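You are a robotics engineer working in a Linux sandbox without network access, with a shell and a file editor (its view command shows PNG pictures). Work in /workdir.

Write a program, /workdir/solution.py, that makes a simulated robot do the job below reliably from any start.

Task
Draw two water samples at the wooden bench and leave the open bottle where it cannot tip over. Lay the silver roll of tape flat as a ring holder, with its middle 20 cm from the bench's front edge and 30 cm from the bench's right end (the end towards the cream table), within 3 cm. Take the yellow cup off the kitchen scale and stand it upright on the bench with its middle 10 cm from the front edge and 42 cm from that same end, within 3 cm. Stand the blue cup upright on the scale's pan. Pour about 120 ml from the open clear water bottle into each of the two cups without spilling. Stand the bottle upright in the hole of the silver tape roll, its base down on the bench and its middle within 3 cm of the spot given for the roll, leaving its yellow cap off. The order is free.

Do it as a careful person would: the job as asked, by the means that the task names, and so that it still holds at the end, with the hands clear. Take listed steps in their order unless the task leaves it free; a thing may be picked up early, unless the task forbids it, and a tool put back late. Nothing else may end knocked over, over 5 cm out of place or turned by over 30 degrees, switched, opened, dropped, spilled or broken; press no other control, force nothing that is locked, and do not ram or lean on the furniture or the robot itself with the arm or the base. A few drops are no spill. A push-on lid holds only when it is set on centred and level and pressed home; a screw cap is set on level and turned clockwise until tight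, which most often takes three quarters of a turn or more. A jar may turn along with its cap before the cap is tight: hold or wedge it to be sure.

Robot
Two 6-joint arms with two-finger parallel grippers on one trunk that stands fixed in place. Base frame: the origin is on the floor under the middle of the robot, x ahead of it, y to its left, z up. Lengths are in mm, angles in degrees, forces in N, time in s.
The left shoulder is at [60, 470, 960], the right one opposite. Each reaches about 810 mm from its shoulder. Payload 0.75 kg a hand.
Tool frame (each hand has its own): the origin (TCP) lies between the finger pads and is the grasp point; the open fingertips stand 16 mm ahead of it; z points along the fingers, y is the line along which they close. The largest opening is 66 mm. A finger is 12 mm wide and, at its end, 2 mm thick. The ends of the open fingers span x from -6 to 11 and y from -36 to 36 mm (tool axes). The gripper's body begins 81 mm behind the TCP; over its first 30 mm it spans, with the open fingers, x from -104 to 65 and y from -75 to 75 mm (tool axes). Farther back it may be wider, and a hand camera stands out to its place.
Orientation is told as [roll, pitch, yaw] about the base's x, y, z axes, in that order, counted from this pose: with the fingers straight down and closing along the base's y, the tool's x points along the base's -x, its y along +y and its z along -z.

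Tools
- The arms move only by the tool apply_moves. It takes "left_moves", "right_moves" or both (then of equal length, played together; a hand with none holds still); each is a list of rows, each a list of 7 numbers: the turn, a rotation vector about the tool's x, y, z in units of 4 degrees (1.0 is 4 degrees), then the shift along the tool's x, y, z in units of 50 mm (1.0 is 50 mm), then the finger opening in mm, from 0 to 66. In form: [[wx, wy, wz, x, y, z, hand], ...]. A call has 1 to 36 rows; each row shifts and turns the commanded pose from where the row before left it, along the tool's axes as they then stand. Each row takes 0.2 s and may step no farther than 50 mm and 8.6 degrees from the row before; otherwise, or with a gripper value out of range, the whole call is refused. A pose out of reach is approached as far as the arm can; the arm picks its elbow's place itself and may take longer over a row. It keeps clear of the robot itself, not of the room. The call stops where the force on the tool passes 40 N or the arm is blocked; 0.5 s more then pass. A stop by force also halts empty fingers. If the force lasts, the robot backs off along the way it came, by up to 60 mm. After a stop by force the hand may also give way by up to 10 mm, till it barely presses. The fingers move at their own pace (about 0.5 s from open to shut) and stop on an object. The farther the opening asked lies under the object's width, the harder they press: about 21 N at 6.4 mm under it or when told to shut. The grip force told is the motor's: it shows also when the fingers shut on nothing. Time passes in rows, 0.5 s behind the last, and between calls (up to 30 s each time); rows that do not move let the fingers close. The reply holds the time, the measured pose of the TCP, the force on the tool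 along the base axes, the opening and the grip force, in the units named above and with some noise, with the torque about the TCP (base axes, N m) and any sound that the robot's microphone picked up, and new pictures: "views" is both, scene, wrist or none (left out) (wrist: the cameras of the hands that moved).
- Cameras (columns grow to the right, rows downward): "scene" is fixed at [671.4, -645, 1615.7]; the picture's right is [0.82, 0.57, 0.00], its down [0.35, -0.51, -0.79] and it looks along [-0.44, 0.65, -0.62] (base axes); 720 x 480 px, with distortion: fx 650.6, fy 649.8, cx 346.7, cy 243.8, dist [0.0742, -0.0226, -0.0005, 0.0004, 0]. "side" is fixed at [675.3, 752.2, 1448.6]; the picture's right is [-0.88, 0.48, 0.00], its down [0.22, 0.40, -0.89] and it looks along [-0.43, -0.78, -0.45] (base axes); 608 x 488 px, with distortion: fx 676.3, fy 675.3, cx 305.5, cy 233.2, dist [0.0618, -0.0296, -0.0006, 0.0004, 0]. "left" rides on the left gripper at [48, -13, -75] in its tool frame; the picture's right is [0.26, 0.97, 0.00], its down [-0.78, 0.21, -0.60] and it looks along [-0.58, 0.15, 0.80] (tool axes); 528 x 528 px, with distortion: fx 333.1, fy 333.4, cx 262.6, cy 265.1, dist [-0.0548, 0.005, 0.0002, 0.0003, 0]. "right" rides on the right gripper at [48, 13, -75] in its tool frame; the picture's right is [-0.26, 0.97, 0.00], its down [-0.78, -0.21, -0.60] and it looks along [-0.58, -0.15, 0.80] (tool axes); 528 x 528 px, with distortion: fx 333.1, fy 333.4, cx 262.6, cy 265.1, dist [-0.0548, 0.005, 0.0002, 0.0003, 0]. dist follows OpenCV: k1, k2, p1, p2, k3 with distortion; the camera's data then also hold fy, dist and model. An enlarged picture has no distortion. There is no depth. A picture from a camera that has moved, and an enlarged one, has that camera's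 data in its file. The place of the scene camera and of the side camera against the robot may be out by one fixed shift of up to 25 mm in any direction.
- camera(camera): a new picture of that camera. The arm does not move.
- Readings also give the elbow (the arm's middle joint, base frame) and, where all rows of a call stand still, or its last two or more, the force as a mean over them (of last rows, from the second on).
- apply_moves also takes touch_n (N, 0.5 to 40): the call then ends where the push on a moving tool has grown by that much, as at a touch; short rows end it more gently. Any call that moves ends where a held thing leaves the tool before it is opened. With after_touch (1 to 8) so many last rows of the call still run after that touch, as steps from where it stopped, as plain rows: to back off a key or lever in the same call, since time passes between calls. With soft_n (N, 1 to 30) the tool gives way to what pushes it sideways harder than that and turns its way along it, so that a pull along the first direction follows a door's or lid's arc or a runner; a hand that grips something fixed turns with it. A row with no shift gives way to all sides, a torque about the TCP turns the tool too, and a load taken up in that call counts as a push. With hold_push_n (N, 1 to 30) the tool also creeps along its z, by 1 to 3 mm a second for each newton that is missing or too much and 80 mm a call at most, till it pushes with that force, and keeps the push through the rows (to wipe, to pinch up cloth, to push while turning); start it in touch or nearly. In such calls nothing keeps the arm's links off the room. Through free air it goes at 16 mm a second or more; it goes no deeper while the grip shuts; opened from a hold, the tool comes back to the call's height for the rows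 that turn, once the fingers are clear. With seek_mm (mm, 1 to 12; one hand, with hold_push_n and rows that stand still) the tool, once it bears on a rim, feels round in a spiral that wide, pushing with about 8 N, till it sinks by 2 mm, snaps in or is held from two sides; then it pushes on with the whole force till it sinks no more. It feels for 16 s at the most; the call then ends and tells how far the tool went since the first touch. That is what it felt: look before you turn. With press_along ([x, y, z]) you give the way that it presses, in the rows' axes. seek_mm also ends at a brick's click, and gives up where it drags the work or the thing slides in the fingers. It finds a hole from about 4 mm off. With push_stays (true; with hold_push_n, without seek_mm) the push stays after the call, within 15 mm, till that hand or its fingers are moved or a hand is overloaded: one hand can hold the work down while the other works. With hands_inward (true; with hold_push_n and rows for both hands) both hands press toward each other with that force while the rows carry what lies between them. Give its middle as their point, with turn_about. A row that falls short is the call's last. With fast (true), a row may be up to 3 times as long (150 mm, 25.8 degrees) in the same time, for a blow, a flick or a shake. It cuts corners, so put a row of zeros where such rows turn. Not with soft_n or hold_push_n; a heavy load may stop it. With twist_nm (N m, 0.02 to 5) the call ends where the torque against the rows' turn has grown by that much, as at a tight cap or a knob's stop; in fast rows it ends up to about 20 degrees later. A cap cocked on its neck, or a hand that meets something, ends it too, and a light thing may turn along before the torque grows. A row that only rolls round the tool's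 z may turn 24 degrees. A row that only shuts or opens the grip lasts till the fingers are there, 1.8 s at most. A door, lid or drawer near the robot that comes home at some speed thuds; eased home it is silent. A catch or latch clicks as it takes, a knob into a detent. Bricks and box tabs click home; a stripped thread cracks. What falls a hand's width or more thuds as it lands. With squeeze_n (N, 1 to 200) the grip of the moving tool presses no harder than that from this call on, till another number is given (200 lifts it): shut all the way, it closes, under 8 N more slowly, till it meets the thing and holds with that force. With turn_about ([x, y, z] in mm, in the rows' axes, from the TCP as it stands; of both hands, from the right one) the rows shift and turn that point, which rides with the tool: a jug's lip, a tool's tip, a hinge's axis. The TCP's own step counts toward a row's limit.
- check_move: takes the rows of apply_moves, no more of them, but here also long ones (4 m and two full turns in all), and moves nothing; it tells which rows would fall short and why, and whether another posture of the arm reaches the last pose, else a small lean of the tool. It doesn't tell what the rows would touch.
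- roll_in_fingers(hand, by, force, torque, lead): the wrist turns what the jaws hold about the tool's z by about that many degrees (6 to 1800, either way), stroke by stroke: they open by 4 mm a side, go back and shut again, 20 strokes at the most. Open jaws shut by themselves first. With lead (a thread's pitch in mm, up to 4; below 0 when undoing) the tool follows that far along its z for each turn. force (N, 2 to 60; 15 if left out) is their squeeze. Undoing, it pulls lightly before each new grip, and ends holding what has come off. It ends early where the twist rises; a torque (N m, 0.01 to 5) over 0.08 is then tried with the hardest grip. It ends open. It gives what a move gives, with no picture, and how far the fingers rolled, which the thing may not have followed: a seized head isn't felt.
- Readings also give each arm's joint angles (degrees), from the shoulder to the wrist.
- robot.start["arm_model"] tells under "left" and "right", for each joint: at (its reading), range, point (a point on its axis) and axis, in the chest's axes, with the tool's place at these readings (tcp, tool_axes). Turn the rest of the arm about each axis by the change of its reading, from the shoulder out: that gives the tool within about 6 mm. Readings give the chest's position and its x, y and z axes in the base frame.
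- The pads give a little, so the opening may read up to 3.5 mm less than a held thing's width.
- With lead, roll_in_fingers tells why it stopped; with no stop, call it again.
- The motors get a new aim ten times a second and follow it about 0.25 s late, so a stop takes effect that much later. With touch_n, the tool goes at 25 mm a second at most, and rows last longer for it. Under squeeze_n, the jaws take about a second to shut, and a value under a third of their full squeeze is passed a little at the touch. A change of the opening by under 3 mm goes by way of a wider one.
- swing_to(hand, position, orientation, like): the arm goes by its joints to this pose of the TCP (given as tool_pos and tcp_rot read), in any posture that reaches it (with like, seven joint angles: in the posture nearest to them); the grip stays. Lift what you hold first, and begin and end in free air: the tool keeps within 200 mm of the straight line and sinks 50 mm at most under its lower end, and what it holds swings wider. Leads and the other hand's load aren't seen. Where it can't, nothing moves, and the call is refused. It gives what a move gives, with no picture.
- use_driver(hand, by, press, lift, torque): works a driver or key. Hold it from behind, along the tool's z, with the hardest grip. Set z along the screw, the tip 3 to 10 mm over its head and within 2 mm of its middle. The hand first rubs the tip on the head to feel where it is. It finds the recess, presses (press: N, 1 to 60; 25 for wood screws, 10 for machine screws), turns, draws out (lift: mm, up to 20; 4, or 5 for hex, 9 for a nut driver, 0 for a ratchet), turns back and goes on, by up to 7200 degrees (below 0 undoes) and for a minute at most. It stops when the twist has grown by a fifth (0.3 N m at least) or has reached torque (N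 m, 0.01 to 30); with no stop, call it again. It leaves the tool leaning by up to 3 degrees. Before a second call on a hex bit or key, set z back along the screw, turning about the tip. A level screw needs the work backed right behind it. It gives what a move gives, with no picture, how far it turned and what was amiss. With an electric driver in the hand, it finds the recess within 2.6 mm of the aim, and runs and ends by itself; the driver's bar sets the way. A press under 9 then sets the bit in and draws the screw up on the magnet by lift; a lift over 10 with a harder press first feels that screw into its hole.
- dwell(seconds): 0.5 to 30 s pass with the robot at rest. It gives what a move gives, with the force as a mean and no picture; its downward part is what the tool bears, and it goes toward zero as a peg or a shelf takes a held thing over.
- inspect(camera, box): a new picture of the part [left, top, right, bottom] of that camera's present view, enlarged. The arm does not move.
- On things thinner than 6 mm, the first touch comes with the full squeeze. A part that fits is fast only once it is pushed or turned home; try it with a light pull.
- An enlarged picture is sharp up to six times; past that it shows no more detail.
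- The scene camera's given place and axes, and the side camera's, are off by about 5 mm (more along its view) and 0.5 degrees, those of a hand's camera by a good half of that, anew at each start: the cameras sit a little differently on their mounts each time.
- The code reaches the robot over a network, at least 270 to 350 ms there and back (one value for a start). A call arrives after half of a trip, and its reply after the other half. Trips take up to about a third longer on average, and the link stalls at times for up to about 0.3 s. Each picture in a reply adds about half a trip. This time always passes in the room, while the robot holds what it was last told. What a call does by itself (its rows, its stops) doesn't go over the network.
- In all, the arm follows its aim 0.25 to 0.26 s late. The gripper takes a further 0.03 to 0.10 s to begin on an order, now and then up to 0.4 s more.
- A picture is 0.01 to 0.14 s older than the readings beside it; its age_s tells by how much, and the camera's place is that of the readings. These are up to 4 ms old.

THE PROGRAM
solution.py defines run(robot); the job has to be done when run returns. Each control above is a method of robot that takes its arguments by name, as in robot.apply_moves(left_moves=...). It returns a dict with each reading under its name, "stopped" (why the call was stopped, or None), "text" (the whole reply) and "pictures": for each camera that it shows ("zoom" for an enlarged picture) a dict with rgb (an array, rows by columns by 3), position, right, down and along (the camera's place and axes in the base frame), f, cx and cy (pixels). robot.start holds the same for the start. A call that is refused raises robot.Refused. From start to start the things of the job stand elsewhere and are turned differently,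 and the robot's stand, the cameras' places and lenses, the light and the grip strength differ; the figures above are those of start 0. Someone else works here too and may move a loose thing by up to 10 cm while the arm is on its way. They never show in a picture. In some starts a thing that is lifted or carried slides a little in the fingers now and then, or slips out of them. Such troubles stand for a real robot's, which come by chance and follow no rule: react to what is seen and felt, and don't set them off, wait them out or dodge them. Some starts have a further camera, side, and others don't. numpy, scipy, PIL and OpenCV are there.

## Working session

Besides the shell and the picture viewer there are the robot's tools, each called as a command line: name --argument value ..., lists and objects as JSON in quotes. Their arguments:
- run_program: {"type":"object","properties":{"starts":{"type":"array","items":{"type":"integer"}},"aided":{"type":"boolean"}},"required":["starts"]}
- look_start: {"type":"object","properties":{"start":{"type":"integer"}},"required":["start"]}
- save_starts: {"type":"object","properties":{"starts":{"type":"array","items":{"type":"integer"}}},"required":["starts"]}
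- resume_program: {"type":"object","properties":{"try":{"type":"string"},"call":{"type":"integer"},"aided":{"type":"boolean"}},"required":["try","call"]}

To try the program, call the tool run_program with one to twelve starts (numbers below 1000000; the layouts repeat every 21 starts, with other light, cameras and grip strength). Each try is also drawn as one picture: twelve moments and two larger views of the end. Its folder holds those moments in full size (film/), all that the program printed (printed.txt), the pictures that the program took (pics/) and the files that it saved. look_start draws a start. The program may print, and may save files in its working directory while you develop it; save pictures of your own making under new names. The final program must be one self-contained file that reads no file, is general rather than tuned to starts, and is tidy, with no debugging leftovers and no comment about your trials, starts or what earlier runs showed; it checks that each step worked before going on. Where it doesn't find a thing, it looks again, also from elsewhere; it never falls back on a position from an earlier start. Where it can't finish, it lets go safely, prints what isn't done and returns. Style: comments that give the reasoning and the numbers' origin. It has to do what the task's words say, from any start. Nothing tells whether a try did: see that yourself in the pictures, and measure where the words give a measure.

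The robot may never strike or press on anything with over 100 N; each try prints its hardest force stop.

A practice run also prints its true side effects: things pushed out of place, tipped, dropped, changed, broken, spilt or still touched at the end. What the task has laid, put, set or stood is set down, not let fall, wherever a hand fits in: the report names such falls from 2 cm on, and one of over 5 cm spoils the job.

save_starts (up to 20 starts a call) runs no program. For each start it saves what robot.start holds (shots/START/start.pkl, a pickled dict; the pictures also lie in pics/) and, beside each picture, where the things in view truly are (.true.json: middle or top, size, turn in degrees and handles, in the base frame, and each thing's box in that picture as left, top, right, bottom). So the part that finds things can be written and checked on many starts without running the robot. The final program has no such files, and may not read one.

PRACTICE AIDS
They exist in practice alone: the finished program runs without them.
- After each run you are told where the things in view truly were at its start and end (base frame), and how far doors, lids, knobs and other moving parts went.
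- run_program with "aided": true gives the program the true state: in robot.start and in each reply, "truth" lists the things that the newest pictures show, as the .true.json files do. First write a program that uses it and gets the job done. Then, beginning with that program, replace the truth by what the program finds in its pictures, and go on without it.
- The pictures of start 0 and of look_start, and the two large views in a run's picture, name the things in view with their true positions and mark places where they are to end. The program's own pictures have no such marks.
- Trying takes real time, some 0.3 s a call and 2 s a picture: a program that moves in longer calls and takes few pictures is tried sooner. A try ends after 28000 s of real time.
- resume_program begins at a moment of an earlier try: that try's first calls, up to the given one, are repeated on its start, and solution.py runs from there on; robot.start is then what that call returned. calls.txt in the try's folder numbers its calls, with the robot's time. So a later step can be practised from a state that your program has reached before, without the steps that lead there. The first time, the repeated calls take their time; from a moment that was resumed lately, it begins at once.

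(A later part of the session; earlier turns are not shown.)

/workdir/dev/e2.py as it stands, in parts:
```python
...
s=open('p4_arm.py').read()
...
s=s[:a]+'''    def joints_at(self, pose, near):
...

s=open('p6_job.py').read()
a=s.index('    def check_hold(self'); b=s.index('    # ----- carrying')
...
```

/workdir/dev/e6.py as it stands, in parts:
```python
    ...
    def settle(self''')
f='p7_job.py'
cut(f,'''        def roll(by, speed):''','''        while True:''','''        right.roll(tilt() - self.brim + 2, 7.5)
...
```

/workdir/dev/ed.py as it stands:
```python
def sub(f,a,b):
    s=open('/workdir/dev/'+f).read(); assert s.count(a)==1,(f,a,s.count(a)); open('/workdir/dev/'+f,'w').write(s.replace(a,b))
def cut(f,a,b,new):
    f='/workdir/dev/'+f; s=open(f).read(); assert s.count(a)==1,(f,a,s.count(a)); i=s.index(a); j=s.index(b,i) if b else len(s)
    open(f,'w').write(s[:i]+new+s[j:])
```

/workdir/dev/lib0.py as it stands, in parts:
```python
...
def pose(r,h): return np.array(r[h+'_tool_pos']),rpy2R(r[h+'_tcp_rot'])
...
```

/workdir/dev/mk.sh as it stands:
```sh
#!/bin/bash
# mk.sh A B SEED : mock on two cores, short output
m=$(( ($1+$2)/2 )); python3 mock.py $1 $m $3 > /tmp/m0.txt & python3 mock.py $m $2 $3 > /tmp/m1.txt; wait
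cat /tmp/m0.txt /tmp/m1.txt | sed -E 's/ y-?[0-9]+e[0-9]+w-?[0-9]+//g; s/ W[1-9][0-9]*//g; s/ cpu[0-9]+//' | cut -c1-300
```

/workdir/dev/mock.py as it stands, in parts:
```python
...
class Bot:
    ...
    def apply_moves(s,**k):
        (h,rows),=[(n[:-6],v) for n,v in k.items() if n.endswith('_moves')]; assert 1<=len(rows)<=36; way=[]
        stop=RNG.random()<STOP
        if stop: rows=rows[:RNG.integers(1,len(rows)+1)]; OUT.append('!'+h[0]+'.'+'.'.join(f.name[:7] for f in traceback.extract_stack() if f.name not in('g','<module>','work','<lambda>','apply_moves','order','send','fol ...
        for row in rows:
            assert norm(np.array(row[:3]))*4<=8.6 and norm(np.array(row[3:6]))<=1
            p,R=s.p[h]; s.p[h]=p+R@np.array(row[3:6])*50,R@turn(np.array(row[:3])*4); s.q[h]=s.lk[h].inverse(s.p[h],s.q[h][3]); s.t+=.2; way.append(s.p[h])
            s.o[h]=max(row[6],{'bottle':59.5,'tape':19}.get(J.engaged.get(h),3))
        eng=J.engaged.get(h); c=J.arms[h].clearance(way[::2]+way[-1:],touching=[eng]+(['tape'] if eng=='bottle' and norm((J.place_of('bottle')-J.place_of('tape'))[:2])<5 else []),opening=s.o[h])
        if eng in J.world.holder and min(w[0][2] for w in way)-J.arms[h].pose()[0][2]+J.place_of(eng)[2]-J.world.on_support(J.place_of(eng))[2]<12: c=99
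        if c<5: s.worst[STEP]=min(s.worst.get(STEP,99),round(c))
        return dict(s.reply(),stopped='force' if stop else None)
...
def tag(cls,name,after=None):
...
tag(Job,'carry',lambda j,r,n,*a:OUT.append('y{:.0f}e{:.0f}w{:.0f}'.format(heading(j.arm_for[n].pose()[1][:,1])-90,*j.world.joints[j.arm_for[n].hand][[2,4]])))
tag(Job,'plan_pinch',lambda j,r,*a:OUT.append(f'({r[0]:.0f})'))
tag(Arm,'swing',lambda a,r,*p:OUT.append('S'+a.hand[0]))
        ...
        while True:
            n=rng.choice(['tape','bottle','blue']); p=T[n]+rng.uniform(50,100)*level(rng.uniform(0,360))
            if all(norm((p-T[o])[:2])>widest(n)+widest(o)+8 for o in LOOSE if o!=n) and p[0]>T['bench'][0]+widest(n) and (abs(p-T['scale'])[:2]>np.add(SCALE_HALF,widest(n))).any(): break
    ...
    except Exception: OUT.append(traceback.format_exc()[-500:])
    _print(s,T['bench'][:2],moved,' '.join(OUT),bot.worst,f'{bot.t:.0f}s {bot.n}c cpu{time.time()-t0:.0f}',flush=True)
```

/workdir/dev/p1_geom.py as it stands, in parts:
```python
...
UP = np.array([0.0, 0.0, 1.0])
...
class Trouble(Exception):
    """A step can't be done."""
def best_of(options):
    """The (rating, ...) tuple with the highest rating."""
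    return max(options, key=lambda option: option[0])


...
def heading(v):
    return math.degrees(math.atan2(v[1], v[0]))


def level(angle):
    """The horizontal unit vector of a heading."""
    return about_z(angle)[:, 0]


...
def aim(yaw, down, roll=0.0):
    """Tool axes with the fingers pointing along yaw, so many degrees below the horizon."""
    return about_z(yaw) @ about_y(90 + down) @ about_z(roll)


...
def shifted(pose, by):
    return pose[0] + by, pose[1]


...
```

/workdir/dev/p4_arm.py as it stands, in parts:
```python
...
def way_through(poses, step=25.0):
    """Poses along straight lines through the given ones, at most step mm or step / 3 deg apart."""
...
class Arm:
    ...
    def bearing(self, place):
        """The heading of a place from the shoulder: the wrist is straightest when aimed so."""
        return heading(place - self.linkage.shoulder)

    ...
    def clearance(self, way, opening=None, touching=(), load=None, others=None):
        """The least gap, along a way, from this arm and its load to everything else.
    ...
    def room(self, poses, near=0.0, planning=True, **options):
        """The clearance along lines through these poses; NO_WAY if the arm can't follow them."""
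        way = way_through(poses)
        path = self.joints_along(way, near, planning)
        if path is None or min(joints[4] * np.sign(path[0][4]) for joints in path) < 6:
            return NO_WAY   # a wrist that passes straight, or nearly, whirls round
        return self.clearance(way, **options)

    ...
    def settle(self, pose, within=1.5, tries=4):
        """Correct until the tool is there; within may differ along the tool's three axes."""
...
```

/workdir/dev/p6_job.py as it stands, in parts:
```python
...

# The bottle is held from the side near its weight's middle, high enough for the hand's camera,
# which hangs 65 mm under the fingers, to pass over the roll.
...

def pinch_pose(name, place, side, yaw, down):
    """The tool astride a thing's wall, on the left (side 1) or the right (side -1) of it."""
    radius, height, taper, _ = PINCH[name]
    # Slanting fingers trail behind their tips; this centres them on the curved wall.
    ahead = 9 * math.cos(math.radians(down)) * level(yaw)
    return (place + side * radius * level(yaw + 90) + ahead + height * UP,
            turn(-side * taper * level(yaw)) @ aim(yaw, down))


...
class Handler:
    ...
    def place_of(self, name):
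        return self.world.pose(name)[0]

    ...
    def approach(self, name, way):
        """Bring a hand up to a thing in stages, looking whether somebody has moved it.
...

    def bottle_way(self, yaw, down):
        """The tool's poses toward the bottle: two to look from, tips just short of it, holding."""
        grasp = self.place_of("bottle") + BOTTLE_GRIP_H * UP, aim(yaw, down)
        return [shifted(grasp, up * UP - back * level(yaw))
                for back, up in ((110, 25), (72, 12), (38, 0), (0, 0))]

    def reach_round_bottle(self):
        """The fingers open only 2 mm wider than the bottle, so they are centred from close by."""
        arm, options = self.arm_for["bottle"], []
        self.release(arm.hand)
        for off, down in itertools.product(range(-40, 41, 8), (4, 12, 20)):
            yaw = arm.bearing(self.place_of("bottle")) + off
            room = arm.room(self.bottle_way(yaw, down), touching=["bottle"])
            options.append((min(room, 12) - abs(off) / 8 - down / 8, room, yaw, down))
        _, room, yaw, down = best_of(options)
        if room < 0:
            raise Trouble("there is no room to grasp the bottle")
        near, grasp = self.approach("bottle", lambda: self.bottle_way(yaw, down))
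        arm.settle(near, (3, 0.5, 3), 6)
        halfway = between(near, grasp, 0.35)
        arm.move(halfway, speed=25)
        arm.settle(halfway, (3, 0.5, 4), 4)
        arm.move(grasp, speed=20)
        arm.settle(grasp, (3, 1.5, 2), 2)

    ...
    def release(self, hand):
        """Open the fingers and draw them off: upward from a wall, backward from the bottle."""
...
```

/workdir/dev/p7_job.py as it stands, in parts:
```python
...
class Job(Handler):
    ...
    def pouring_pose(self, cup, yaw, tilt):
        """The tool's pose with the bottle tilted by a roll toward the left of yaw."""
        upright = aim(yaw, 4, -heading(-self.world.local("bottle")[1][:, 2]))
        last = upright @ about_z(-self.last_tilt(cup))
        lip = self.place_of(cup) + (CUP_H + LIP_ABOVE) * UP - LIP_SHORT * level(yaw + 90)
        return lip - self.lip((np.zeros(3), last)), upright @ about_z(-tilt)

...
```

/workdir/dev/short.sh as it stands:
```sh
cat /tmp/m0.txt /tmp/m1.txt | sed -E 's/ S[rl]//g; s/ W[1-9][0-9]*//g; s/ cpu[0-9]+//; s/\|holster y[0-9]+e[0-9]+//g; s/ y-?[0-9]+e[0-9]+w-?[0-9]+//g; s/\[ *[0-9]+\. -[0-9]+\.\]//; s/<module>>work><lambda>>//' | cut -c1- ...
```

```bash
cd /workdir/dev; export OMP_NUM_THREADS=1 OPENBLAS_NUM_THREADS=1
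sed -i "s/n=rng.choice(\['tape','bottle','blue'\])/n=rng.choice(os.environ.get('WHAT','tape,bottle,blue').split(','))/" mock.py
python3 - <<'EOF'
import sys; sys.path.insert(0,'/workdir/dev')
from ed import sub
sub('mock.py',"s.t+=.2; way.append(s.p[h])","s.t+=.2; way.append(s.p[h]); s.wrist=min(getattr(s,'wrist',99),abs(s.q[h][4]) if h in J.engaged else 99)")
sub('mock.py',"f'{bot.t:.0f}s {bot.n}c","f'wr{getattr(bot,\"wrist\",99):.0f} {bot.t:.0f}s {bot.n}c")
EOF
WHAT=bottle ./mk.sh 0 168 8 >/dev/null; sh short.sh 400 | grep -E "TROUBLE|Error|\{'| wr[0-9] " | cut -c1-220; cat /tmp/m0.txt /tmp/m1.txt | grep -o " wr[0-9]*" | sort -V | uniq -c | tr '\n' ' '
```

```text
0  bottle[251. 336.] |bottle |tape (14) r1,88,43 |pour w-31 |yellow (14) l1,66,-39 |blue (15) l1,66,-54 |pour w-31 |withdraw {} wr8 278s 116c
2  bottle[253. 371.] |bottle |tape (15) r-1,88,32 |pour w-14 |yellow (14) l1,42,-49 |blue (15) l1,58,-64 |pour w-6 |withdraw {} wr6 269s 116c
3  bottle[305. 386.] |tape (15) r-1,88,47 |pour w13 |yellow (15) l1,58,-46 |blue (15) l1,66,-62 |pour w14 |withdraw {} wr0 240s 99c
7  bottle[280. 371.] |tape (14) r-1,88,36 |pour w13 |yellow (15) l-1,50,-42 |blue (15) l1,58,-58 |pour w13 |withdraw {} wr0 241s 99c
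8  bottle[278. 366.] |tape (14) r-1,88,53 |pour w13 |yellow (15) l1,66,-42 |blue (15) l1,75,-58 |pour w13 |withdraw {} wr0 239s 98c
19  bottle[287. 388.] |tape (15) r-1,88,48 |pour w13 |yellow (15) l1,66,-42 |blue (15) l1,75,-59 |pour w13 |withdraw {} wr1 240s 97c
20  bottle[228. 351.] |bottle |tape (14) r1,88,43 |pour w-31 |yellow (14) l1,66,-39 |blue (15) l1,66,-53 |pour w-31 |withdraw {} wr9 277s 117c
28  bottle[291. 395.] |tape (15) r-1,88,36 |pour w13 |yellow (15) l-1,50,-42 |blue (15) l1,58,-58 |pour w13 |withdraw {} wr0 231s 96c
30  bottle[304. 339.] |tape (15) r1,88,44 |pour w-13 |yellow (15) l1,58,-46 |blue (15) l1,66,-62 |pour w-14 |withdraw {} wr7 243s 100c
33  bottle[306. 391.] |tape (15) r1,88,43 |pour w13 |yellow (15) l1,66,-42 |blue (15) l1,75,-59 |pour w13 |withdraw {} wr1 241s 98c
39  bottle[293. 337.] |tape (15) r1,88,49 |pour w13 |yellow (15) l1,66,-42 |blue (15) l1,75,-58 |pour w13 |withdraw {} wr1 241s 98c
51  bottle[326. 400.] |tape (15) r1,88,44 |pour w13 |yellow (15) l1,58,-46 |blue (15) l1,66,-62 |pour w14 |withdraw {} wr0 237s 97c
53  bottle[268. 333.] |bottle |tape (15) r1,88,39 |pour w-32 |yellow (15) l1,50,-42 |blue (15) l1,58,-58 |pour w-33 |withdraw {} wr9 277s 116c
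55  bottle[218. 374.] |bottle |tape (15) r-1,88,46 |pour w13 |yellow (15) l1,58,-46 |blue (15) l1,66,-63 |pour w14 |withdraw {} wr0 272s 116c
62  bottle[254. 387.] |tape (14) r-1,88,43 |pour w23 |yellow (14) l1,66,-39 |blue (15) l1,66,-53 |pour w23 |withdraw {} wr0 231s 95c
63  bottle[263. 331.] |bottle |tape (14) r1,88,43 |pour w-31 |yellow (14) l1,66,-39 |blue (15) l1,66,-54 |pour w-31 |withdraw {} wr7 277s 117c
67  bottle[285. 368.] |tape (14) r-1,88,48 |pour w-13 |yellow (15) l1,58,-46 |blue (15) l1,66,-62 |pour w-14 |withdraw {} wr7 242s 100c
69  bottle[291. 358.] |tape (14) r1,88,38 |pour w13 |yellow (15) l-1,50,-42 |blue (15) l1,58,-58 |pour w13 |withdraw {} wr0 229s 96c
70  bottle[160. 378.] |bottle |tape (15) r1,88,36 |pour w-32 |yellow (15) l-1,50,-42 |blue (15) l1,58,-58 |pour w-33 |withdraw {} wr1 271s 114c
79  bottle[217. 367.] |bottle |tape (14) r1,88,48 |pour w-31 |yellow (14) l1,66,-39 |blue (15) l1,66,-52 |pour w-31 |withdraw {} wr8 278s 116c
81  bottle[280. 370.] |tape (14) r1,88,49 |pour w13 |yellow (15) l1,66,-42 |blue (15) l1,75,-58 |pour w13 |withdraw {} wr0 234s 97c
82  bottle[276. 360.] |tape (14) r1,88,48 |pour w13 |yellow (15) l1,66,-42 |blue (15) l1,75,-59 |pour w13 |withdraw {} wr1 234s 97c
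85  bottle[252. 343.] |bottle |tape (14) r1,88,44 |pour w-31 |yellow (14) l1,66,-39 |blue (15) l1,66,-54 |pour w-31 |withdraw {} wr7 277s 117c
89  bottle[210. 385.] |bottle |tape (14) r1,88,43 |pour w-31 |yellow (14) l1,66,-39 |blue (15) l1,66,-54 |pour w-31 |withdraw {} wr8 270s 116c
96  bottle[319. 352.] |tape (15) r1,88,43 |pour w13 |yellow (15) l1,66,-42 |blue (15) l1,75,-59 |pour w13 |withdraw {} wr0 235s 97c
102  bottle[276. 355.] |tape (14) r1,88,49 |pour w13 |yellow (15) l1,66,-42 |blue (15) l1,75,-58 |pour w13 |withdraw {'pour:yellow': 4} wr1 234s 97c
107  bottle[178. 391.] |tape (15) r-1,88,32 |pour w-34 |yellow (14) l1,42,-49 |blue (15) l1,58,-64 |pour w-35 |withdraw {'pour:yellow': 4} wr26 233s 96c
109  bottle[308. 413.] |tape (15) r1,88,48 |pour w13 |yellow (15) l1,58,-46 |blue (15) l1,66,-62 |pour w14 |withdraw {} wr1 234s 96c
112  bottle[292. 336.] |tape (14) r1,88,36 |pour w13 |yellow (15) l-1,50,-42 |blue (15) l1,58,-58 |pour w13 |withdraw {} wr0 244s 99c
115  bottle[235. 355.] |bottle |tape (14) r1,88,45 |pour w-31 |yellow (14) l1,66,-39 |blue (15) l1,66,-54 |pour w-31 |withdraw {} wr8 278s 116c
126  bottle[233. 355.] |bottle |tape (14) r1,88,43 |pour w-31 |yellow (14) l1,66,-39 |blue (15) l1,66,-54 |pour w-31 |withdraw {} wr8 280s 116c
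132  bottle[294. 390.] |tape (15) r-1,88,38 |pour w13 |yellow (15) l-1,50,-42 |blue (15) l1,58,-58 |pour w13 |withdraw {} wr1 236s 97c
135  bottle[230. 382.] |bottle |tape (15) r-1,88,44 |pour w13 |yellow (15) l1,58,-46 |blue (15) l1,66,-62 |pour TROUBLE there is no free way for what the hand holds pour>carry>route{'left': array([ 48.,  25.,  46.,   0.,
138  bottle[288. 365.] |tape (14) r1,88,43 |pour w13 |yellow (15) l1,66,-42 |blue (15) l1,75,-59 |pour w13 |withdraw {} wr0 248s 100c
139  bottle[333. 394.] |tape (15) r1,88,46 |pour w13 |yellow (15) l1,58,-46 |blue (15) l1,66,-63 |pour TROUBLE there is no free way for what the hand holds pour>carry>route{'left': array([ 48.,  26.,  46.,   0., 103.,  -
140  bottle[258. 373.] |bottle |tape (15) r-1,88,42 |pour w13 |yellow (15) l1,58,-46 |blue (15) l1,66,-63 |pour w14 |withdraw {} wr1 290s 121c
141  bottle[191. 382.] |bottle |tape (14) r1,88,44 |pour w-31 |yellow (14) l1,66,-39 |blue (15) l1,66,-52 |pour w-31 |withdraw {} wr9 278s 117c
145  bottle[222. 370.] |bottle |tape (15) r-1,88,48 |pour w13 |yellow (15) l1,66,-42 |blue (15) l1,75,-59 |pour w13 |withdraw {} wr1 284s 119c
151  bottle[331. 387.] |tape (15) r1,88,48 |pour TROUBLE there is no free way for what the hand holds pour>carry>route{'left': array([ 49.,  24.,  48.,   0., 102.,  -1.]), 'right': array([35., 23., 92.,  0., -5., -0.])} 
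153  bottle[308. 375.] |tape (15) r-1,88,38 |pour w-13 |yellow (15) l-1,50,-42 |blue (15) l1,58,-58 |pour w-13 |withdraw {} wr9 237s 99c
154  bottle[281. 386.] |tape (15) r-1,88,36 |pour w13 |yellow (15) l-1,50,-42 |blue (15) l1,58,-58 |pour w13 |withdraw {} wr1 227s 96c
156  bottle[251. 361.] |bottle |tape (15) r-1,88,44 |pour w13 |yellow (15) l1,58,-46 |blue (15) l1,66,-62 |pour w14 |withdraw {} wr0 275s 116c
157  bottle[257. 371.] |bottle |tape (14) r1,88,45 |pour w-31 |yellow (14) l1,66,-39 |blue (15) l1,66,-54 |pour w-31 |withdraw {} wr0 262s 112c
159  bottle[300. 387.] |tape (15) r-1,88,43 |pour w13 |yellow (15) l1,66,-42 |blue (15) l1,75,-59 |pour w13 |withdraw {} wr0 245s 99c
160  bottle[294. 345.] |tape (14) r1,88,46 |pour w-13 |yellow (15) l1,58,-46 |blue (15) l1,66,-63 |pour w-14 |withdraw {} wr8 243s 100c
162  bottle[189. 383.] |bottle |tape (14) r1,88,44 |pour w-31 |yellow (14) l1,66,-39 |blue (15) l1,66,-52 |pour w-31 |withdraw {} wr9 281s 116c
165  bottle[343. 371.] |tape (15) r1,88,49 |pour w-13 |yellow (15) l1,66,-42 |blue (15) l1,75,-58 |pour w-13 |withdraw {} wr9 241s 100c
166  bottle[222. 382.] |bottle |tape (15) r-1,88,48 |pour w13 |yellow (15) l1,66,-42 |blue (15) l1,75,-59 |pour w13 |withdraw {} wr1 279s 118c
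     16  wr0      13  wr1       1  wr5       1  wr6       4  wr7       6  wr8       6  wr9      10  wr10      10  wr11       2  wr12       8  wr13       1  wr15       3  wr16       3  wr17       5  wr18      16  wr19       2  wr20       6  wr21      11  wr22       3  wr23       3  wr24       8  wr25       4  wr26       2  wr27       3  wr28      15  wr29       1  wr30       2  wr31       1  wr32       2  wr33 
```

```bash
cd /workdir/dev; export OMP_NUM_THREADS=1 OPENBLAS_NUM_THREADS=1
for s in 28 145; do VERB=r python3 mock.py $s $((s+1)) 8 | grep -A22 -m1 "|pour" | cut -c1-120; echo; done; VERB=r python3 mock.py 3 4 | grep -A22 -m1 "|pour" | cut -c1-120
```

```text
r [ 508. -250. 1023.] y32 d88 [26. 28. 57.  0. 93. -6.] release {} |pour 
r [ 373. -316. 1161.] y32 d88 [ 26.  -0.  70.   0. 108.  -6.] travel {} 
r [ 498. -177. 1184.] y34 d17 [34. -4. 99.  0. 12. -1.] swing {} Sr 
r [ 488. -164. 1212.] y36 d0 [ 36.  -5. 105.   0. -10.  -0.] swing {} Sr 
r [ 488. -164. 1027.] y36 d20 [ 36.   5. 117.   0. -12.   0.] travel {} 
r [ 519. -142. 1014.] y36 d20 [ 36.  12. 110.   0. -12.   0.] travel {} 
r [ 547. -122. 1002.] y36 d20 [ 36.  19. 102.   0. -11.   0.] travel {} 
r [ 558. -114. 1002.] y36 d20 [ 36.  21.  99.  -0. -10.   0.] reach_round_bottle {} 
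r [ 578. -100. 1002.] y36 d20 [36. 25. 92. -0. -7.  0.] reach_round_bottle {} W14 
r [ 578. -100. 1018.] y36 d20 [36. 24. 91. -0. -4.  0.] lift {} 
r [ 577.  -22. 1035.] y23 d4 [  48.   36.   78. -125.   31.  131.] carry {} y23e78w31 
r [ 577.  -22. 1035.] y30 d4 [  48.   36.   78. -125.   31.   69.] pour {} |holster W1 
r [ 498. -200. 1066.] y24 d20 [  36.   -0.  115. -110.   13.  115.] carry {} y24e115w13 
r [ 498. -200. 1032.] y24 d20 [  36.    3.  119. -132.   16.  138.] holster {} 
r [ 498. -200. 1005.] y24 d20 [  36.    6.  121. -143.   20.  149.] lower {} 
r [ 498. -200. 1000.] y24 d20 [  36.    6.  121. -145.   21.  151.] lower {} |yellow (15) l-1,50,-42 y-58e55w49 |blue (1
r [ 498. -200. 1064.] y24 d20 [  36.   -0.  115. -112.   13.  117.] lift {} 
r [ 576.  -40. 1046.] y10 d4 [  51.   37.   73. -106.   44.  116.] carry {} y10e73w44 
r [ 576.  -40. 1046.] y17 d4 [  51.   37.   73. -106.   44.   54.] pour {} |holster W1 
r [ 498. -200. 1064.] y40 d20 [  27.   -0.  115.  112.   13. -117.] carry {} y40e115w13 
r [ 498. -200. 1030.] y40 d20 [  27.    3.  119.  133.   16. -139.] holster {} 
r [ 498. -200. 1003.] y40 d20 [  27.    6.  121.  144.   20. -150.] lower {} 
r [ 498. -200.  998.] y40 d20 [  27.    7.  122.  145.   21. -152.] lower {} |withdraw 

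r [ 465. -198. 1023.] y40 d88 [34. 25. 62.  0. 91. -6.] release {} |pour 
r [ 340. -282. 1161.] y40 d88 [ 34.  -2.  73.   0. 107.  -6.] travel {} 
r [ 363.  -23. 1241.] y62 d6 [ 52.  -3.  93.  58.  12. -57.] swing {} Sr 
r [ 400.  -77. 1205.] y30 d4 [ 60.  -3. 102.  84. -31. -80.] swing {} Sr 
r [ 400.  -77. 1027.] y30 d4 [ 60.  11. 121.  44. -47. -31.] travel {} 
r [ 433.  -58. 1014.] y30 d4 [ 57.  18. 114.  41. -45. -29.] travel {} 
r [ 462.  -41. 1002.] y30 d4 [ 55.  24. 107.  39. -43. -28.] travel {} 
r [ 474.  -34. 1002.] y30 d4 [ 54.  25. 104.  39. -42. -29.] reach_round_bottle {} 
r [ 495.  -22. 1002.] y30 d4 [ 53.  29.  98.  39. -39. -30.] reach_round_bottle {} W18 
r [ 495.  -22. 1018.] y30 d4 [ 53.  27.  97.  41. -37. -33.] lift {} 
r [ 513.   16. 1036.] y29 d4 [ 55.  32.  84.  53. -33. -46.] carry {} y29e84w-33 
r [ 513.   16. 1036.] y36 d4 [  55.   32.   84.   53.  -33. -108.] pour {} |holster W4 
r [ 448. -150. 1066.] y40 d4 [ 40.   1. 126.   0. -33.  -0.] carry {} y40e126w-33 
r [ 448. -150. 1032.] y40 d4 [ 40.   5. 128.   0. -40.  -0.] holster {} 
r [ 448. -150. 1005.] y40 d4 [ 40.   9. 130.   0. -45.  -0.] lower {} 
r [ 448. -150. 1000.] y40 d4 [ 40.  10. 130.   0. -46.  -0.] lower {} |yellow (15) l1,66,-42 y-60e60w67 |blue (15) l1,75
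r [ 448. -150. 1064.] y40 d4 [ 40.   1. 126.   0. -33.  -0.] lift {} 
r [ 525.    9. 1048.] y23 d4 [ 55.  33.  80.  63. -36. -55.] carry {} y23e80w-36 
r [ 525.    9. 1048.] y31 d4 [  55.   33.   80.   63.  -36. -117.] pour {} |holster Sl W3 
r [ 448. -150. 1064.] y40 d4 [ 40.   1. 126.   0. -33.  -0.] carry {} y40e126w-33 
r [ 448. -150. 1030.] y40 d4 [ 40.   6. 129.   0. -40.  -0.] holster {} 
r [ 448. -150. 1003.] y40 d4 [ 40.  10. 130.   0. -46.  -0.] lower {} 
r [ 448. -150.  998.] y40 d4 [ 40.  11. 130.   0. -47.  -0.] lower {} |withdraw 

r [ 461. -249. 1023.] y35 d88 [29. 18. 72.  0. 87. -6.] release {} |pour 
r [ 351. -310. 1161.] y35 d88 [ 29.  -3.  74.   0. 107.  -6.] travel {} 
r [ 380.  -88. 1223.] y56 d9 [ 46. -11. 103.  57.  12. -57.] swing {} Sr 
r [ 403. -132. 1205.] y35 d4 [ 51. -13. 112.  75. -17. -73.] swing {} Sr 
r [ 403. -132. 1027.] y35 d4 [ 51.   3. 132.  24. -44. -17.] travel {} 
r [ 434. -110. 1014.] y35 d4 [ 49.  11. 125.  21. -44. -15.] travel {} 
r [ 462.  -91. 1002.] y35 d4 [ 48.  17. 118.  20. -43. -14.] travel {} 
r [ 473.  -83. 1002.] y35 d4 [ 48.  19. 115.  20. -42. -14.] reach_round_bottle {} 
r [ 493.  -69. 1002.] y35 d4 [ 47.  22. 109.  19. -39. -14.] reach_round_bottle {} W16 
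r [ 493.  -69. 1018.] y35 d4 [ 47.  20. 109.  20. -37. -16.] lift {} 
r [ 522.  -27. 1036.] y34 d4 [ 48.  26.  94.  29. -29. -25.] carry {} y34e94w-29 
r [ 522.  -27. 1036.] y42 d4 [ 48.  26.  94.  29. -29. -87.] pour {} |holster W2 
r [ 448. -200. 1066.] y35 d4 [ 35.  -4. 132.  -0. -34.   0.] carry {} y35e132w-34 
r [ 448. -200. 1032.] y35 d4 [ 35.   1. 135.  -0. -41.   0.] holster {} 
r [ 448. -200. 1005.] y35 d4 [ 35.   5. 136.  -0. -47.   0.] lower {} 
r [ 448. -200. 1000.] y35 d4 [ 35.   6. 136.  -0. -49.   0.] lower {} |yellow (15) l1,58,-46 y-62e53w60 |blue (15) l1,66
r [ 448. -200. 1064.] y35 d4 [ 35.  -4. 132.  -0. -34.   0.] lift {} 
r [ 567.   -6. 1048.] y49 d4 [ 40.  33.  80. -26. -21.  24.] carry {} y49e80w-21 
r [ 567.   -6. 1048.] y56 d4 [ 40.  33.  80. -26. -21. -38.] pour {} |holster W3 
r [ 448. -200. 1064.] y35 d4 [ 35.  -4. 132.  -0. -34.   0.] carry {} y35e132w-34 
r [ 448. -200. 1030.] y35 d4 [ 35.   1. 135.   0. -42.  -0.] holster {} 
r [ 448. -200. 1003.] y35 d4 [ 35.   6. 136.  -0. -48.   0.] lower {} 
r [ 448. -200.  998.] y35 d4 [ 35.   6. 137.   0. -49.  -0.] lower {} |withdraw 
```

```bash
cd /workdir/dev; export OMP_NUM_THREADS=1 OPENBLAS_NUM_THREADS=1
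for f in ../runs/02[3456]*/log.txt; do grep -m1 -B2 "grip right 0 -> 5[0-9]" $f | grep -o "y-\?[0-9]*d[0-9]* " | tail -1; done | sed 's/y-\?[0-9]*//' | sort | uniq -c
python3 - <<'EOF'
import sys; sys.path.insert(0,'/workdir/dev')
from ed import sub
sub('p6_job.py','''            room = arm.room(self.bottle_way(yaw, down), touching=["bottle"])
            options.append((min(room, 12) - abs(off) / 8 - down / 8, room, yaw, down))
''','''            room = arm.room(self.bottle_way(yaw, down), touching=["bottle"])
            # Slanting fingers clear more, but the wrist comes near straight as the bottle rises.
            options.append((min(room, 12) - abs(off) / 10 - down / 2, room, yaw, down))
''')
sub('mock.py',"tag(Job,'plan_pinch'","tag(Job,'reach_round_bottle',lambda j,r:OUT.append('B{:.0f},{:.0f},{:.0f}'.format(heading(j.arms['right'].pose()[1][:,2])-j.arms['right'].bearing(j.place_of('bottle')),-math.degrees(math.asin(j.arms['right'].pose()[1][2,2])),j.arms['right'].clearance(way_through(j.bottle_way(heading(j.arms['right'].pose()[1][:,2]),-math.degrees(math.asin(j.arms['right'].pose()[1][2,2])))),touching=['bottle']))))\ntag(Job,'plan_pinch'")
EOF
./mk.sh 0 21 | grep -o " B[-0-9,]*" | tr '\n' ' '; echo
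WHAT=bottle ./mk.sh 0 168 8 >/dev/null; sh short.sh 400 | grep -E "TROUBLE|Error|\{'| wr[0-9] " | cut -c1-200; cat /tmp/m0.txt /tmp/m1.txt | grep -o " wr[0-9]*" | sort -V | uniq -c | tr '\n' ' '; cat /tmp/m0.txt /tmp/m1.txt | grep -o " B[-0-9,]*" | cut -d, -f2,3| sort -V | uniq -c | tr '\n' ' '
```

```text
      1 d20 
     30 d4 
 B-16,4,21  B-8,4,13  B-16,4,25  B-8,4,20  B-8,4,21  B-16,4,24  B-8,4,20  B-8,4,20  B-16,4,18  B-16,4,21  B-0,4,12  B-8,4,22  B-16,4,21  B-8,4,15  B-0,4,25  B-8,4,22  B-0,4,14  B0,4,25  B-16,4,17  B-16,4,24  B-0,4,23 
2  bottle[253. 371.] |bottle B-24,4,15 |tape (15) r-1,88,32 |pour B-24,4,22 w-34 |yellow (14) l1,42,-49 |blue (15) l1,58,-64 |pour w-35 |withdraw {'put:bottle': 0} wr25 274s 116c
30  bottle[304. 339.] |tape (15) r1,88,44 |pour B0,20,15 w-13 |yellow (15) l1,58,-46 |blue (15) l1,66,-62 |pour w-14 |withdraw {} wr7 243s 100c
39  bottle[293. 337.] |tape (15) r1,88,49 |pour B-0,20,15 w13 |yellow (15) l1,66,-42 |blue (15) l1,75,-58 |pour w13 |withdraw {} wr1 241s 98c
82  bottle[276. 360.] |tape (14) r1,88,48 |pour B0,20,16 w13 |yellow (15) l1,66,-42 |blue (15) l1,75,-59 |pour w13 |withdraw {} wr1 234s 97c
102  bottle[276. 355.] |tape (14) r1,88,49 |pour B0,20,15 w13 |yellow (15) l1,66,-42 |blue (15) l1,75,-58 |pour w13 |withdraw {'pour:yellow': 4} wr1 234s 97c
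107  bottle[178. 391.] |tape (15) r-1,88,32 |pour B0,4,25 w-34 |yellow (14) l1,42,-49 |blue (15) l1,58,-64 |pour w-35 |withdraw {'pour:yellow': 4} wr26 233s 96c
112  bottle[292. 336.] |tape (14) r1,88,36 |pour B-0,20,15 w13 |yellow (15) l-1,50,-42 |blue (15) l1,58,-58 |pour w13 |withdraw {} wr0 244s 99c
138  bottle[288. 365.] |tape (14) r1,88,43 |pour B-0,20,15 w13 |yellow (15) l1,66,-42 |blue (15) l1,75,-59 |pour w13 |withdraw {} wr0 248s 100c
160  bottle[294. 345.] |tape (14) r1,88,46 |pour B0,20,15 w-13 |yellow (15) l1,58,-46 |blue (15) l1,66,-63 |pour w-14 |withdraw {} wr8 243s 100c
      2  wr0       3  wr1       1  wr7       1  wr8       1  wr13       1  wr14       1  wr16       9  wr17      11  wr18      24  wr19       3  wr20      13  wr21      16  wr22       3  wr23       5  wr24      13  wr25       6  wr26       8  wr27       9  wr28      25  wr29       6  wr30       4  wr31       1  wr32       2  wr33       1 4,8       2 4,9       3 4,10       4 4,11       6 4,12       6 4,13      19 4,14       9 4,15       4 4,16       9 4,17       7 4,18      10 4,19       9 4,20       6 4,21      12 4,22       6 4,23       4 4,24      91 4,25       1 12,12       6 20,15       2 20,16 
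```

```bash
cd /workdir/dev; export OMP_NUM_THREADS=1 OPENBLAS_NUM_THREADS=1; grep -l "d20 err" ../runs/02[3456]*/log.txt; sed -n '/^def round_outline/,/^def scale_outline/p' p2_vision.py
```

```text
../runs/026_start444/log.txt
def round_outline(name, pose, eye, pinched):
    """The marks of a cup, the roll or the bottle; pose[0] may hold many places at once.

    pinched tells that the eye is on the hand that holds the thing.
    """
    foot, axis = pose[0][..., None, :], pose[1][:, 2]
    height = (eye - foot) @ axis
    away = eye - foot - height[..., None] * axis
    toward = unit(away)
    aside = np.cross(axis, toward)
    spread = np.linspace(-0.92, 0.92, 16)

    def at(angle, r, h):
        """A point of the thing; angle is in radians from the side that faces the camera."""
        angle, r, h = (np.asarray(v, float)[..., None] for v in (angle, r, h))
        return foot + r * (np.cos(angle) * toward + np.sin(angle) * aside) + h * axis

    def arc(colour, angle, r, h, inside, **more):
        return Mark(colour, at(angle, r, h), at(angle + 0.02, r, h), inside, **more)

    def flanks(colour, r0, h0, r1, h1, close=False):
        slope = (r1 - r0) / (h1 - h0)
        graze = np.arccos(np.clip((r0 + slope * (height - h0)) / (norm(away) + 1e-6), -1, 1))
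        angle = graze * np.repeat([-1, 1], 8)
        h = np.tile(np.linspace(h0 + 3, h1 - 5, 8), 2)
        r = r0 + slope * (h - h0)
        return graze, Mark(colour, at(angle, r, h), at(angle, r + slope, h + 1), at(0, 0, h),
                           valid=graze > 0.5, close=close)  # it is out of sight from overhead

    if name == "bottle":
        # From close by, the label's far side shows through the water as a paler band along its
        # foot. From afar, a white date stamp blurs into that edge.
        close = norm(away).max() < 100
        graze, sides = flanks(None, BOTTLE_R, LABEL_FOOT, BOTTLE_R, LABEL_TOP, close)
        near = 0.9 * graze * spread
        side_on = norm(away) - BOTTLE_R > 0.4 * abs(height - LABEL_TOP)  # end-on, the label fades
        return [sides,
                arc("deep green" if close else "green", near, BOTTLE_R, LABEL_FOOT,
                    at(near, BOTTLE_R, LABEL_TOP), slack=0.3 if close else 1.0, valid=side_on,
                    close=close),
                arc("green", near, BOTTLE_R, LABEL_TOP, foot, is_line=True, valid=side_on),
                arc("ring", 1.6 * spread, RING_R, RING_H, foot, is_line=True, slack=0.6)]
    colour, r0, h0, r1, h1 = (("silver", TAPE_R, 0, TAPE_R, TAPE_H) if name == "tape" else
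                              (name, CUP_FOOT_R, 1.4, CUP_RIM_R, CUP_H))
    graze, sides = flanks(colour, r0, h0, r1, h1)
    near, far = graze * spread, np.pi + (np.pi - graze) * spread
    middle = at(0, 0, h1 / 2)
    marks = [sides,
             arc(colour, np.where(height > h0, near, far), r0, h0, middle, slack=0.7,
                 valid=graze > 0.5),
             arc(colour, np.where(height > h1, far, near), r1, h1, middle,
                 valid=not pinched or name == "tape")]  # a finger hides a cup's far rim
    if name == "tape":
        circle = np.linspace(0, 2 * np.pi, 24, endpoint=False)
        marks.append(arc(colour, circle, TAPE_CORE_R, TAPE_H, at(circle, TAPE_R, TAPE_H)))
    else:   # from close by, little shows of a cup but the near rim against its dark inside
        marks.append(arc(None, graze * np.linspace(-0.9, 0.9, 24), CUP_INNER_R, CUP_H, middle,
                         slack=0.7, valid=(graze > 0.5) & (height > h1)
                         & (np.hypot(norm(away), height - h1) < 110)))
    return marks


def straight_mark(colour, pose, edges, count, inward, slack=0.3):
    """A mark along straight edges given in a pose's axes; inward leads to each edge's inside."""
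    edges = np.asarray(edges, float)
    along = (edges[:, 1] - edges[:, 0])[:, None]
    points = edges[:, :1] + along * np.linspace(0, 1, count)[:, None]
    return Mark(colour, *(pose[0][..., None, :] + p.reshape(-1, 3) @ pose[1].T for p in (
        points, points + 0.3 * unit(along), points + np.asarray(inward)[:, None])), slack=slack)


def scale_outline(pose):
```

```bash
cd /workdir/dev; ls ../runs/026_start444/ov | head -80 | tr '\n' ' '; grep -h "bottle@" ../runs/02[45]*/log.txt | grep -o "bottle@\[ *[0-9.]*" | tr -d ' ' | cut -d[ -f2 | cut -d. -f1 | sort -n | uniq -c | tr '\n' ' '
```

```text
000_left.jpg 000_right.jpg 001_scene.jpg 002_side.jpg 004_right.jpg 006_left.jpg 008_left.jpg 010_right.jpg 013_right.jpg 019_scene.jpg 020_side.jpg 021_right.jpg 023_scene.jpg 024_side.jpg 025_right.jpg 027_scene.jpg 028_side.jpg 029_right.jpg 035_scene.jpg 036_side.jpg 037_right.jpg 039_scene.jpg 040_side.jpg 041_right.jpg 049_scene.jpg 050_side.jpg 051_right.jpg 057_scene.jpg 058_side.jpg 059_right.jpg 061_scene.jpg 062_side.jpg 063_right.jpg 068_scene.jpg 069_side.jpg 070_right.jpg 072_scene.jpg 073_side.jpg 074_right.jpg 081_scene.jpg 082_side.jpg 083_right.jpg 089_scene.jpg 090_side.jpg 091_right.jpg 093_scene.jpg 094_side.jpg 095_right.jpg 097_scene.jpg 098_side.jpg 099_right.jpg 106_scene.jpg 107_side.jpg 108_left.jpg 109_left.jpg 113_scene.jpg 114_side.jpg 115_right.jpg 120_scene.jpg 121_side.jpg 122_right.jpg 124_scene.jpg 125_side.jpg 126_right.jpg 128_scene.jpg 129_side.jpg 130_right.jpg 132_scene.jpg 133_side.jpg 134_right.jpg 151_scene.jpg 152_side.jpg 153_left.jpg 157_scene.jpg 158_side.jpg 159_right.jpg 161_scene.jpg 162_side.jpg 163_left.jpg 164_right.jpg       1 87      19 94      30 95      22 96      75 97      81 98     128 99     144 100      74 101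      63 102      13 103      31 104       8 105      11 106 
```

View /workdir/runs/026_start444/ov/115_right.jpg

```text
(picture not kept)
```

View /workdir/runs/026_start444/ov/113_scene.jpg

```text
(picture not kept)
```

```bash
cd /workdir/dev; export OMP_NUM_THREADS=1 OPENBLAS_NUM_THREADS=1
python3 - <<'EOF'
import sys; sys.path.insert(0,'/workdir/dev')
from ed import sub,cut
cut('p6_job.py','# The bottle is held from the side','def pinch_pose','''# The bottle is held from the side, with fingers that dip this little; more would straighten the
# wrist. The first height is near its weight's middle. The second is for a bottle that stands behind
# the roll: it lets the hand's camera, which hangs 63 mm under the fingers, pass over that.
BOTTLE_DIP, BOTTLE_GRIPS = 4.0, (102.0, 122.0)


''')
cut('p6_job.py','    def bottle_way(','        arm.settle(near,','''    def bottle_way(self, yaw, height):
        """The tool's poses toward the bottle: two to look from, tips just short of it, holding."""
        grasp = self.place_of("bottle") + height * UP, aim(yaw, BOTTLE_DIP)
        return [shifted(grasp, up * UP - back * level(yaw))
                for back, up in ((110, 25), (72, 12), (38, 0), (0, 0))]

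    def reach_round_bottle(self):
        """The fingers open only 2 mm wider than the bottle, so they are centred from close by."""
        arm, options = self.arm_for["bottle"], []
        self.release(arm.hand)
        for off, height in itertools.product(range(-40, 41, 8), BOTTLE_GRIPS):
            yaw = arm.bearing(self.place_of("bottle")) + off
            room = arm.room(self.bottle_way(yaw, height), touching=["bottle"])
            options.append((min(room, 12) - abs(off) / 8 - height / 5, room, yaw, height))
        _, room, yaw, height = best_of(options)
        if room < 0:
            raise Trouble("there is no room to grasp the bottle")
        near, grasp = self.approach("bottle", lambda: self.bottle_way(yaw, height))
''')
sub('p7_job.py','aim(yaw, 4, -heading','aim(yaw, BOTTLE_DIP, -heading')
cut('mock.py',"tag(Job,'reach_round_bottle'","tag(Job,'plan_pinch'","tag(Job,'reach_round_bottle',lambda j,r:OUT.append('B{:.0f},{:.0f},{:.0f}'.format(heading(j.arms['right'].pose()[1][:,2])-j.arms['right'].bearing(j.place_of('bottle')),(j.arms['right'].pose()[0]-j.place_of('bottle'))[2],j.arms['right'].clearance(way_through(j.bottle_way(heading(j.arms['right'].pose()[1][:,2]),(j.arms['right'].pose()[0]-j.place_of('bottle'))[2])),touching=['bottle']))))\n")
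EOF
grep -n BOTTLE_GRIP_H p[0-9]*.py
./mk.sh 0 21 | grep -o " B[-0-9,]*" | tr '\n' ' '; echo
WHAT=bottle ./mk.sh 0 168 8 >/dev/null; sh short.sh 400 | grep -E "TROUBLE|Error|\{'| wr[0-9] " | cut -c1-200; cat /tmp/m0.txt /tmp/m1.txt | grep -o " wr[0-9]*" | sort -V | uniq -c | tr '\n' ' '; cat /tmp/m0.txt /tmp/m1.txt | grep -o " B[-0-9,]*" | cut -d, -f1,2| sort -V | uniq -c | tr '\n' ' '
```

```text
 B-16,102,21  B-8,102,13  B-16,102,25  B-8,102,20  B-8,102,21  B-16,102,24  B-8,102,20  B-8,102,20  B-16,102,18  B-16,102,21  B-0,102,12  B-8,102,22  B-16,102,21  B-8,102,15  B-0,102,25  B-8,102,22  B-0,102,14  B0,102,25  B-16,102,17  B-16,102,24  B-0,102,23 
2  bottle[253. 371.] |bottle B-24,102,15 |tape (15) r-1,88,32 |pour B-24,102,22 w-34 |yellow (14) l1,42,-49 |blue (15) l1,58,-64 |pour w-35 |withdraw {'put:bottle': 0} wr25 274s 116c
8  bottle[278. 366.] |tape (14) r-1,88,53 |pour B0,122,10 TROUBLE there is no room to pour into the yellow cup pour>plan_pour{'left': array([ 35.,   2.,  62.,   1., 114., -35.]), 'right': array([ 40.,
19  bottle[287. 388.] |tape (15) r-1,88,48 |pour B-0,122,12 TROUBLE there is no room to pour into the yellow cup pour>plan_pour{'left': array([ 35.,   2.,  62.,   1., 114., -35.]), 'right': array([ 41
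30  bottle[304. 339.] |tape (15) r1,88,44 |pour B-0,122,10 TROUBLE there is no room to pour into the yellow cup pour>plan_pour{'left': array([ 35.,   2.,  62.,   1., 114., -35.]), 'right': array([ 32.
39  bottle[293. 337.] |tape (15) r1,88,49 |pour B0,122,11 TROUBLE there is no room to pour into the yellow cup pour>plan_pour{'left': array([ 35.,   2.,  62.,   1., 114., -35.]), 'right': array([ 37.,
67  bottle[285. 368.] |tape (14) r-1,88,48 |pour B-0,122,11 TROUBLE there is no room to pour into the yellow cup pour>plan_pour{'left': array([ 35.,   2.,  62.,   1., 114., -35.]), 'right': array([ 36
69  bottle[291. 358.] |tape (14) r1,88,38 |pour B0,122,11 TROUBLE there is no room to pour into the yellow cup pour>plan_pour{'left': array([ 35.,   2.,  62.,   1., 114., -35.]), 'right': array([ 32.,
81  bottle[280. 370.] |tape (14) r1,88,49 |pour B-0,122,11 TROUBLE there is no room to pour into the yellow cup pour>plan_pour{'left': array([ 35.,   2.,  62.,   1., 114., -35.]), 'right': array([ 40.
82  bottle[276. 360.] |tape (14) r1,88,48 |pour B0,122,12 TROUBLE there is no room to pour into the yellow cup pour>plan_pour{'left': array([ 35.,   2.,  62.,   1., 114., -35.]), 'right': array([ 39.,
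102  bottle[276. 355.] |tape (14) r1,88,49 |pour B-0,122,11 TROUBLE there is no room to pour into the yellow cup pour>plan_pour{'left': array([ 35.,   2.,  62.,   1., 114., -35.]), 'right': array([ 39
107  bottle[178. 391.] |tape (15) r-1,88,32 |pour B0,102,25 w-34 |yellow (14) l1,42,-49 |blue (15) l1,58,-64 |pour w-35 |withdraw {'pour:yellow': 4} wr26 233s 96c
112  bottle[292. 336.] |tape (14) r1,88,36 |pour B-0,122,10 TROUBLE there is no room to pour into the yellow cup pour>plan_pour{'left': array([ 35.,   2.,  62.,   1., 114., -35.]), 'right': array([ 30
138  bottle[288. 365.] |tape (14) r1,88,43 |pour B0,122,10 TROUBLE there is no room to pour into the yellow cup pour>plan_pour{'left': array([ 35.,   2.,  62.,   1., 114., -35.]), 'right': array([ 39.
160  bottle[294. 345.] |tape (14) r1,88,46 |pour B-0,122,11 TROUBLE there is no room to pour into the yellow cup pour>plan_pour{'left': array([ 35.,   2.,  62.,   1., 114., -35.]), 'right': array([ 33
      1  wr14       1  wr16       8  wr17      12  wr18      20  wr19       3  wr20      11  wr21      16  wr22       4  wr23       5  wr24      13  wr25       6  wr26       9  wr27       9  wr28      28  wr29       5  wr30       4  wr31       3  wr32       4  wr33       3  wr34       2  wr35       1  wr36      27  B0,102      12  B0,122       4  B8,102       9  B16,102       6  B24,102       8  B32,102       2  B40,102      65  B-0,102       9  B-0,122       9  B-8,102      16  B-16,102      19  B-24,102      21  B-32,102      10  B-40,102 
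```

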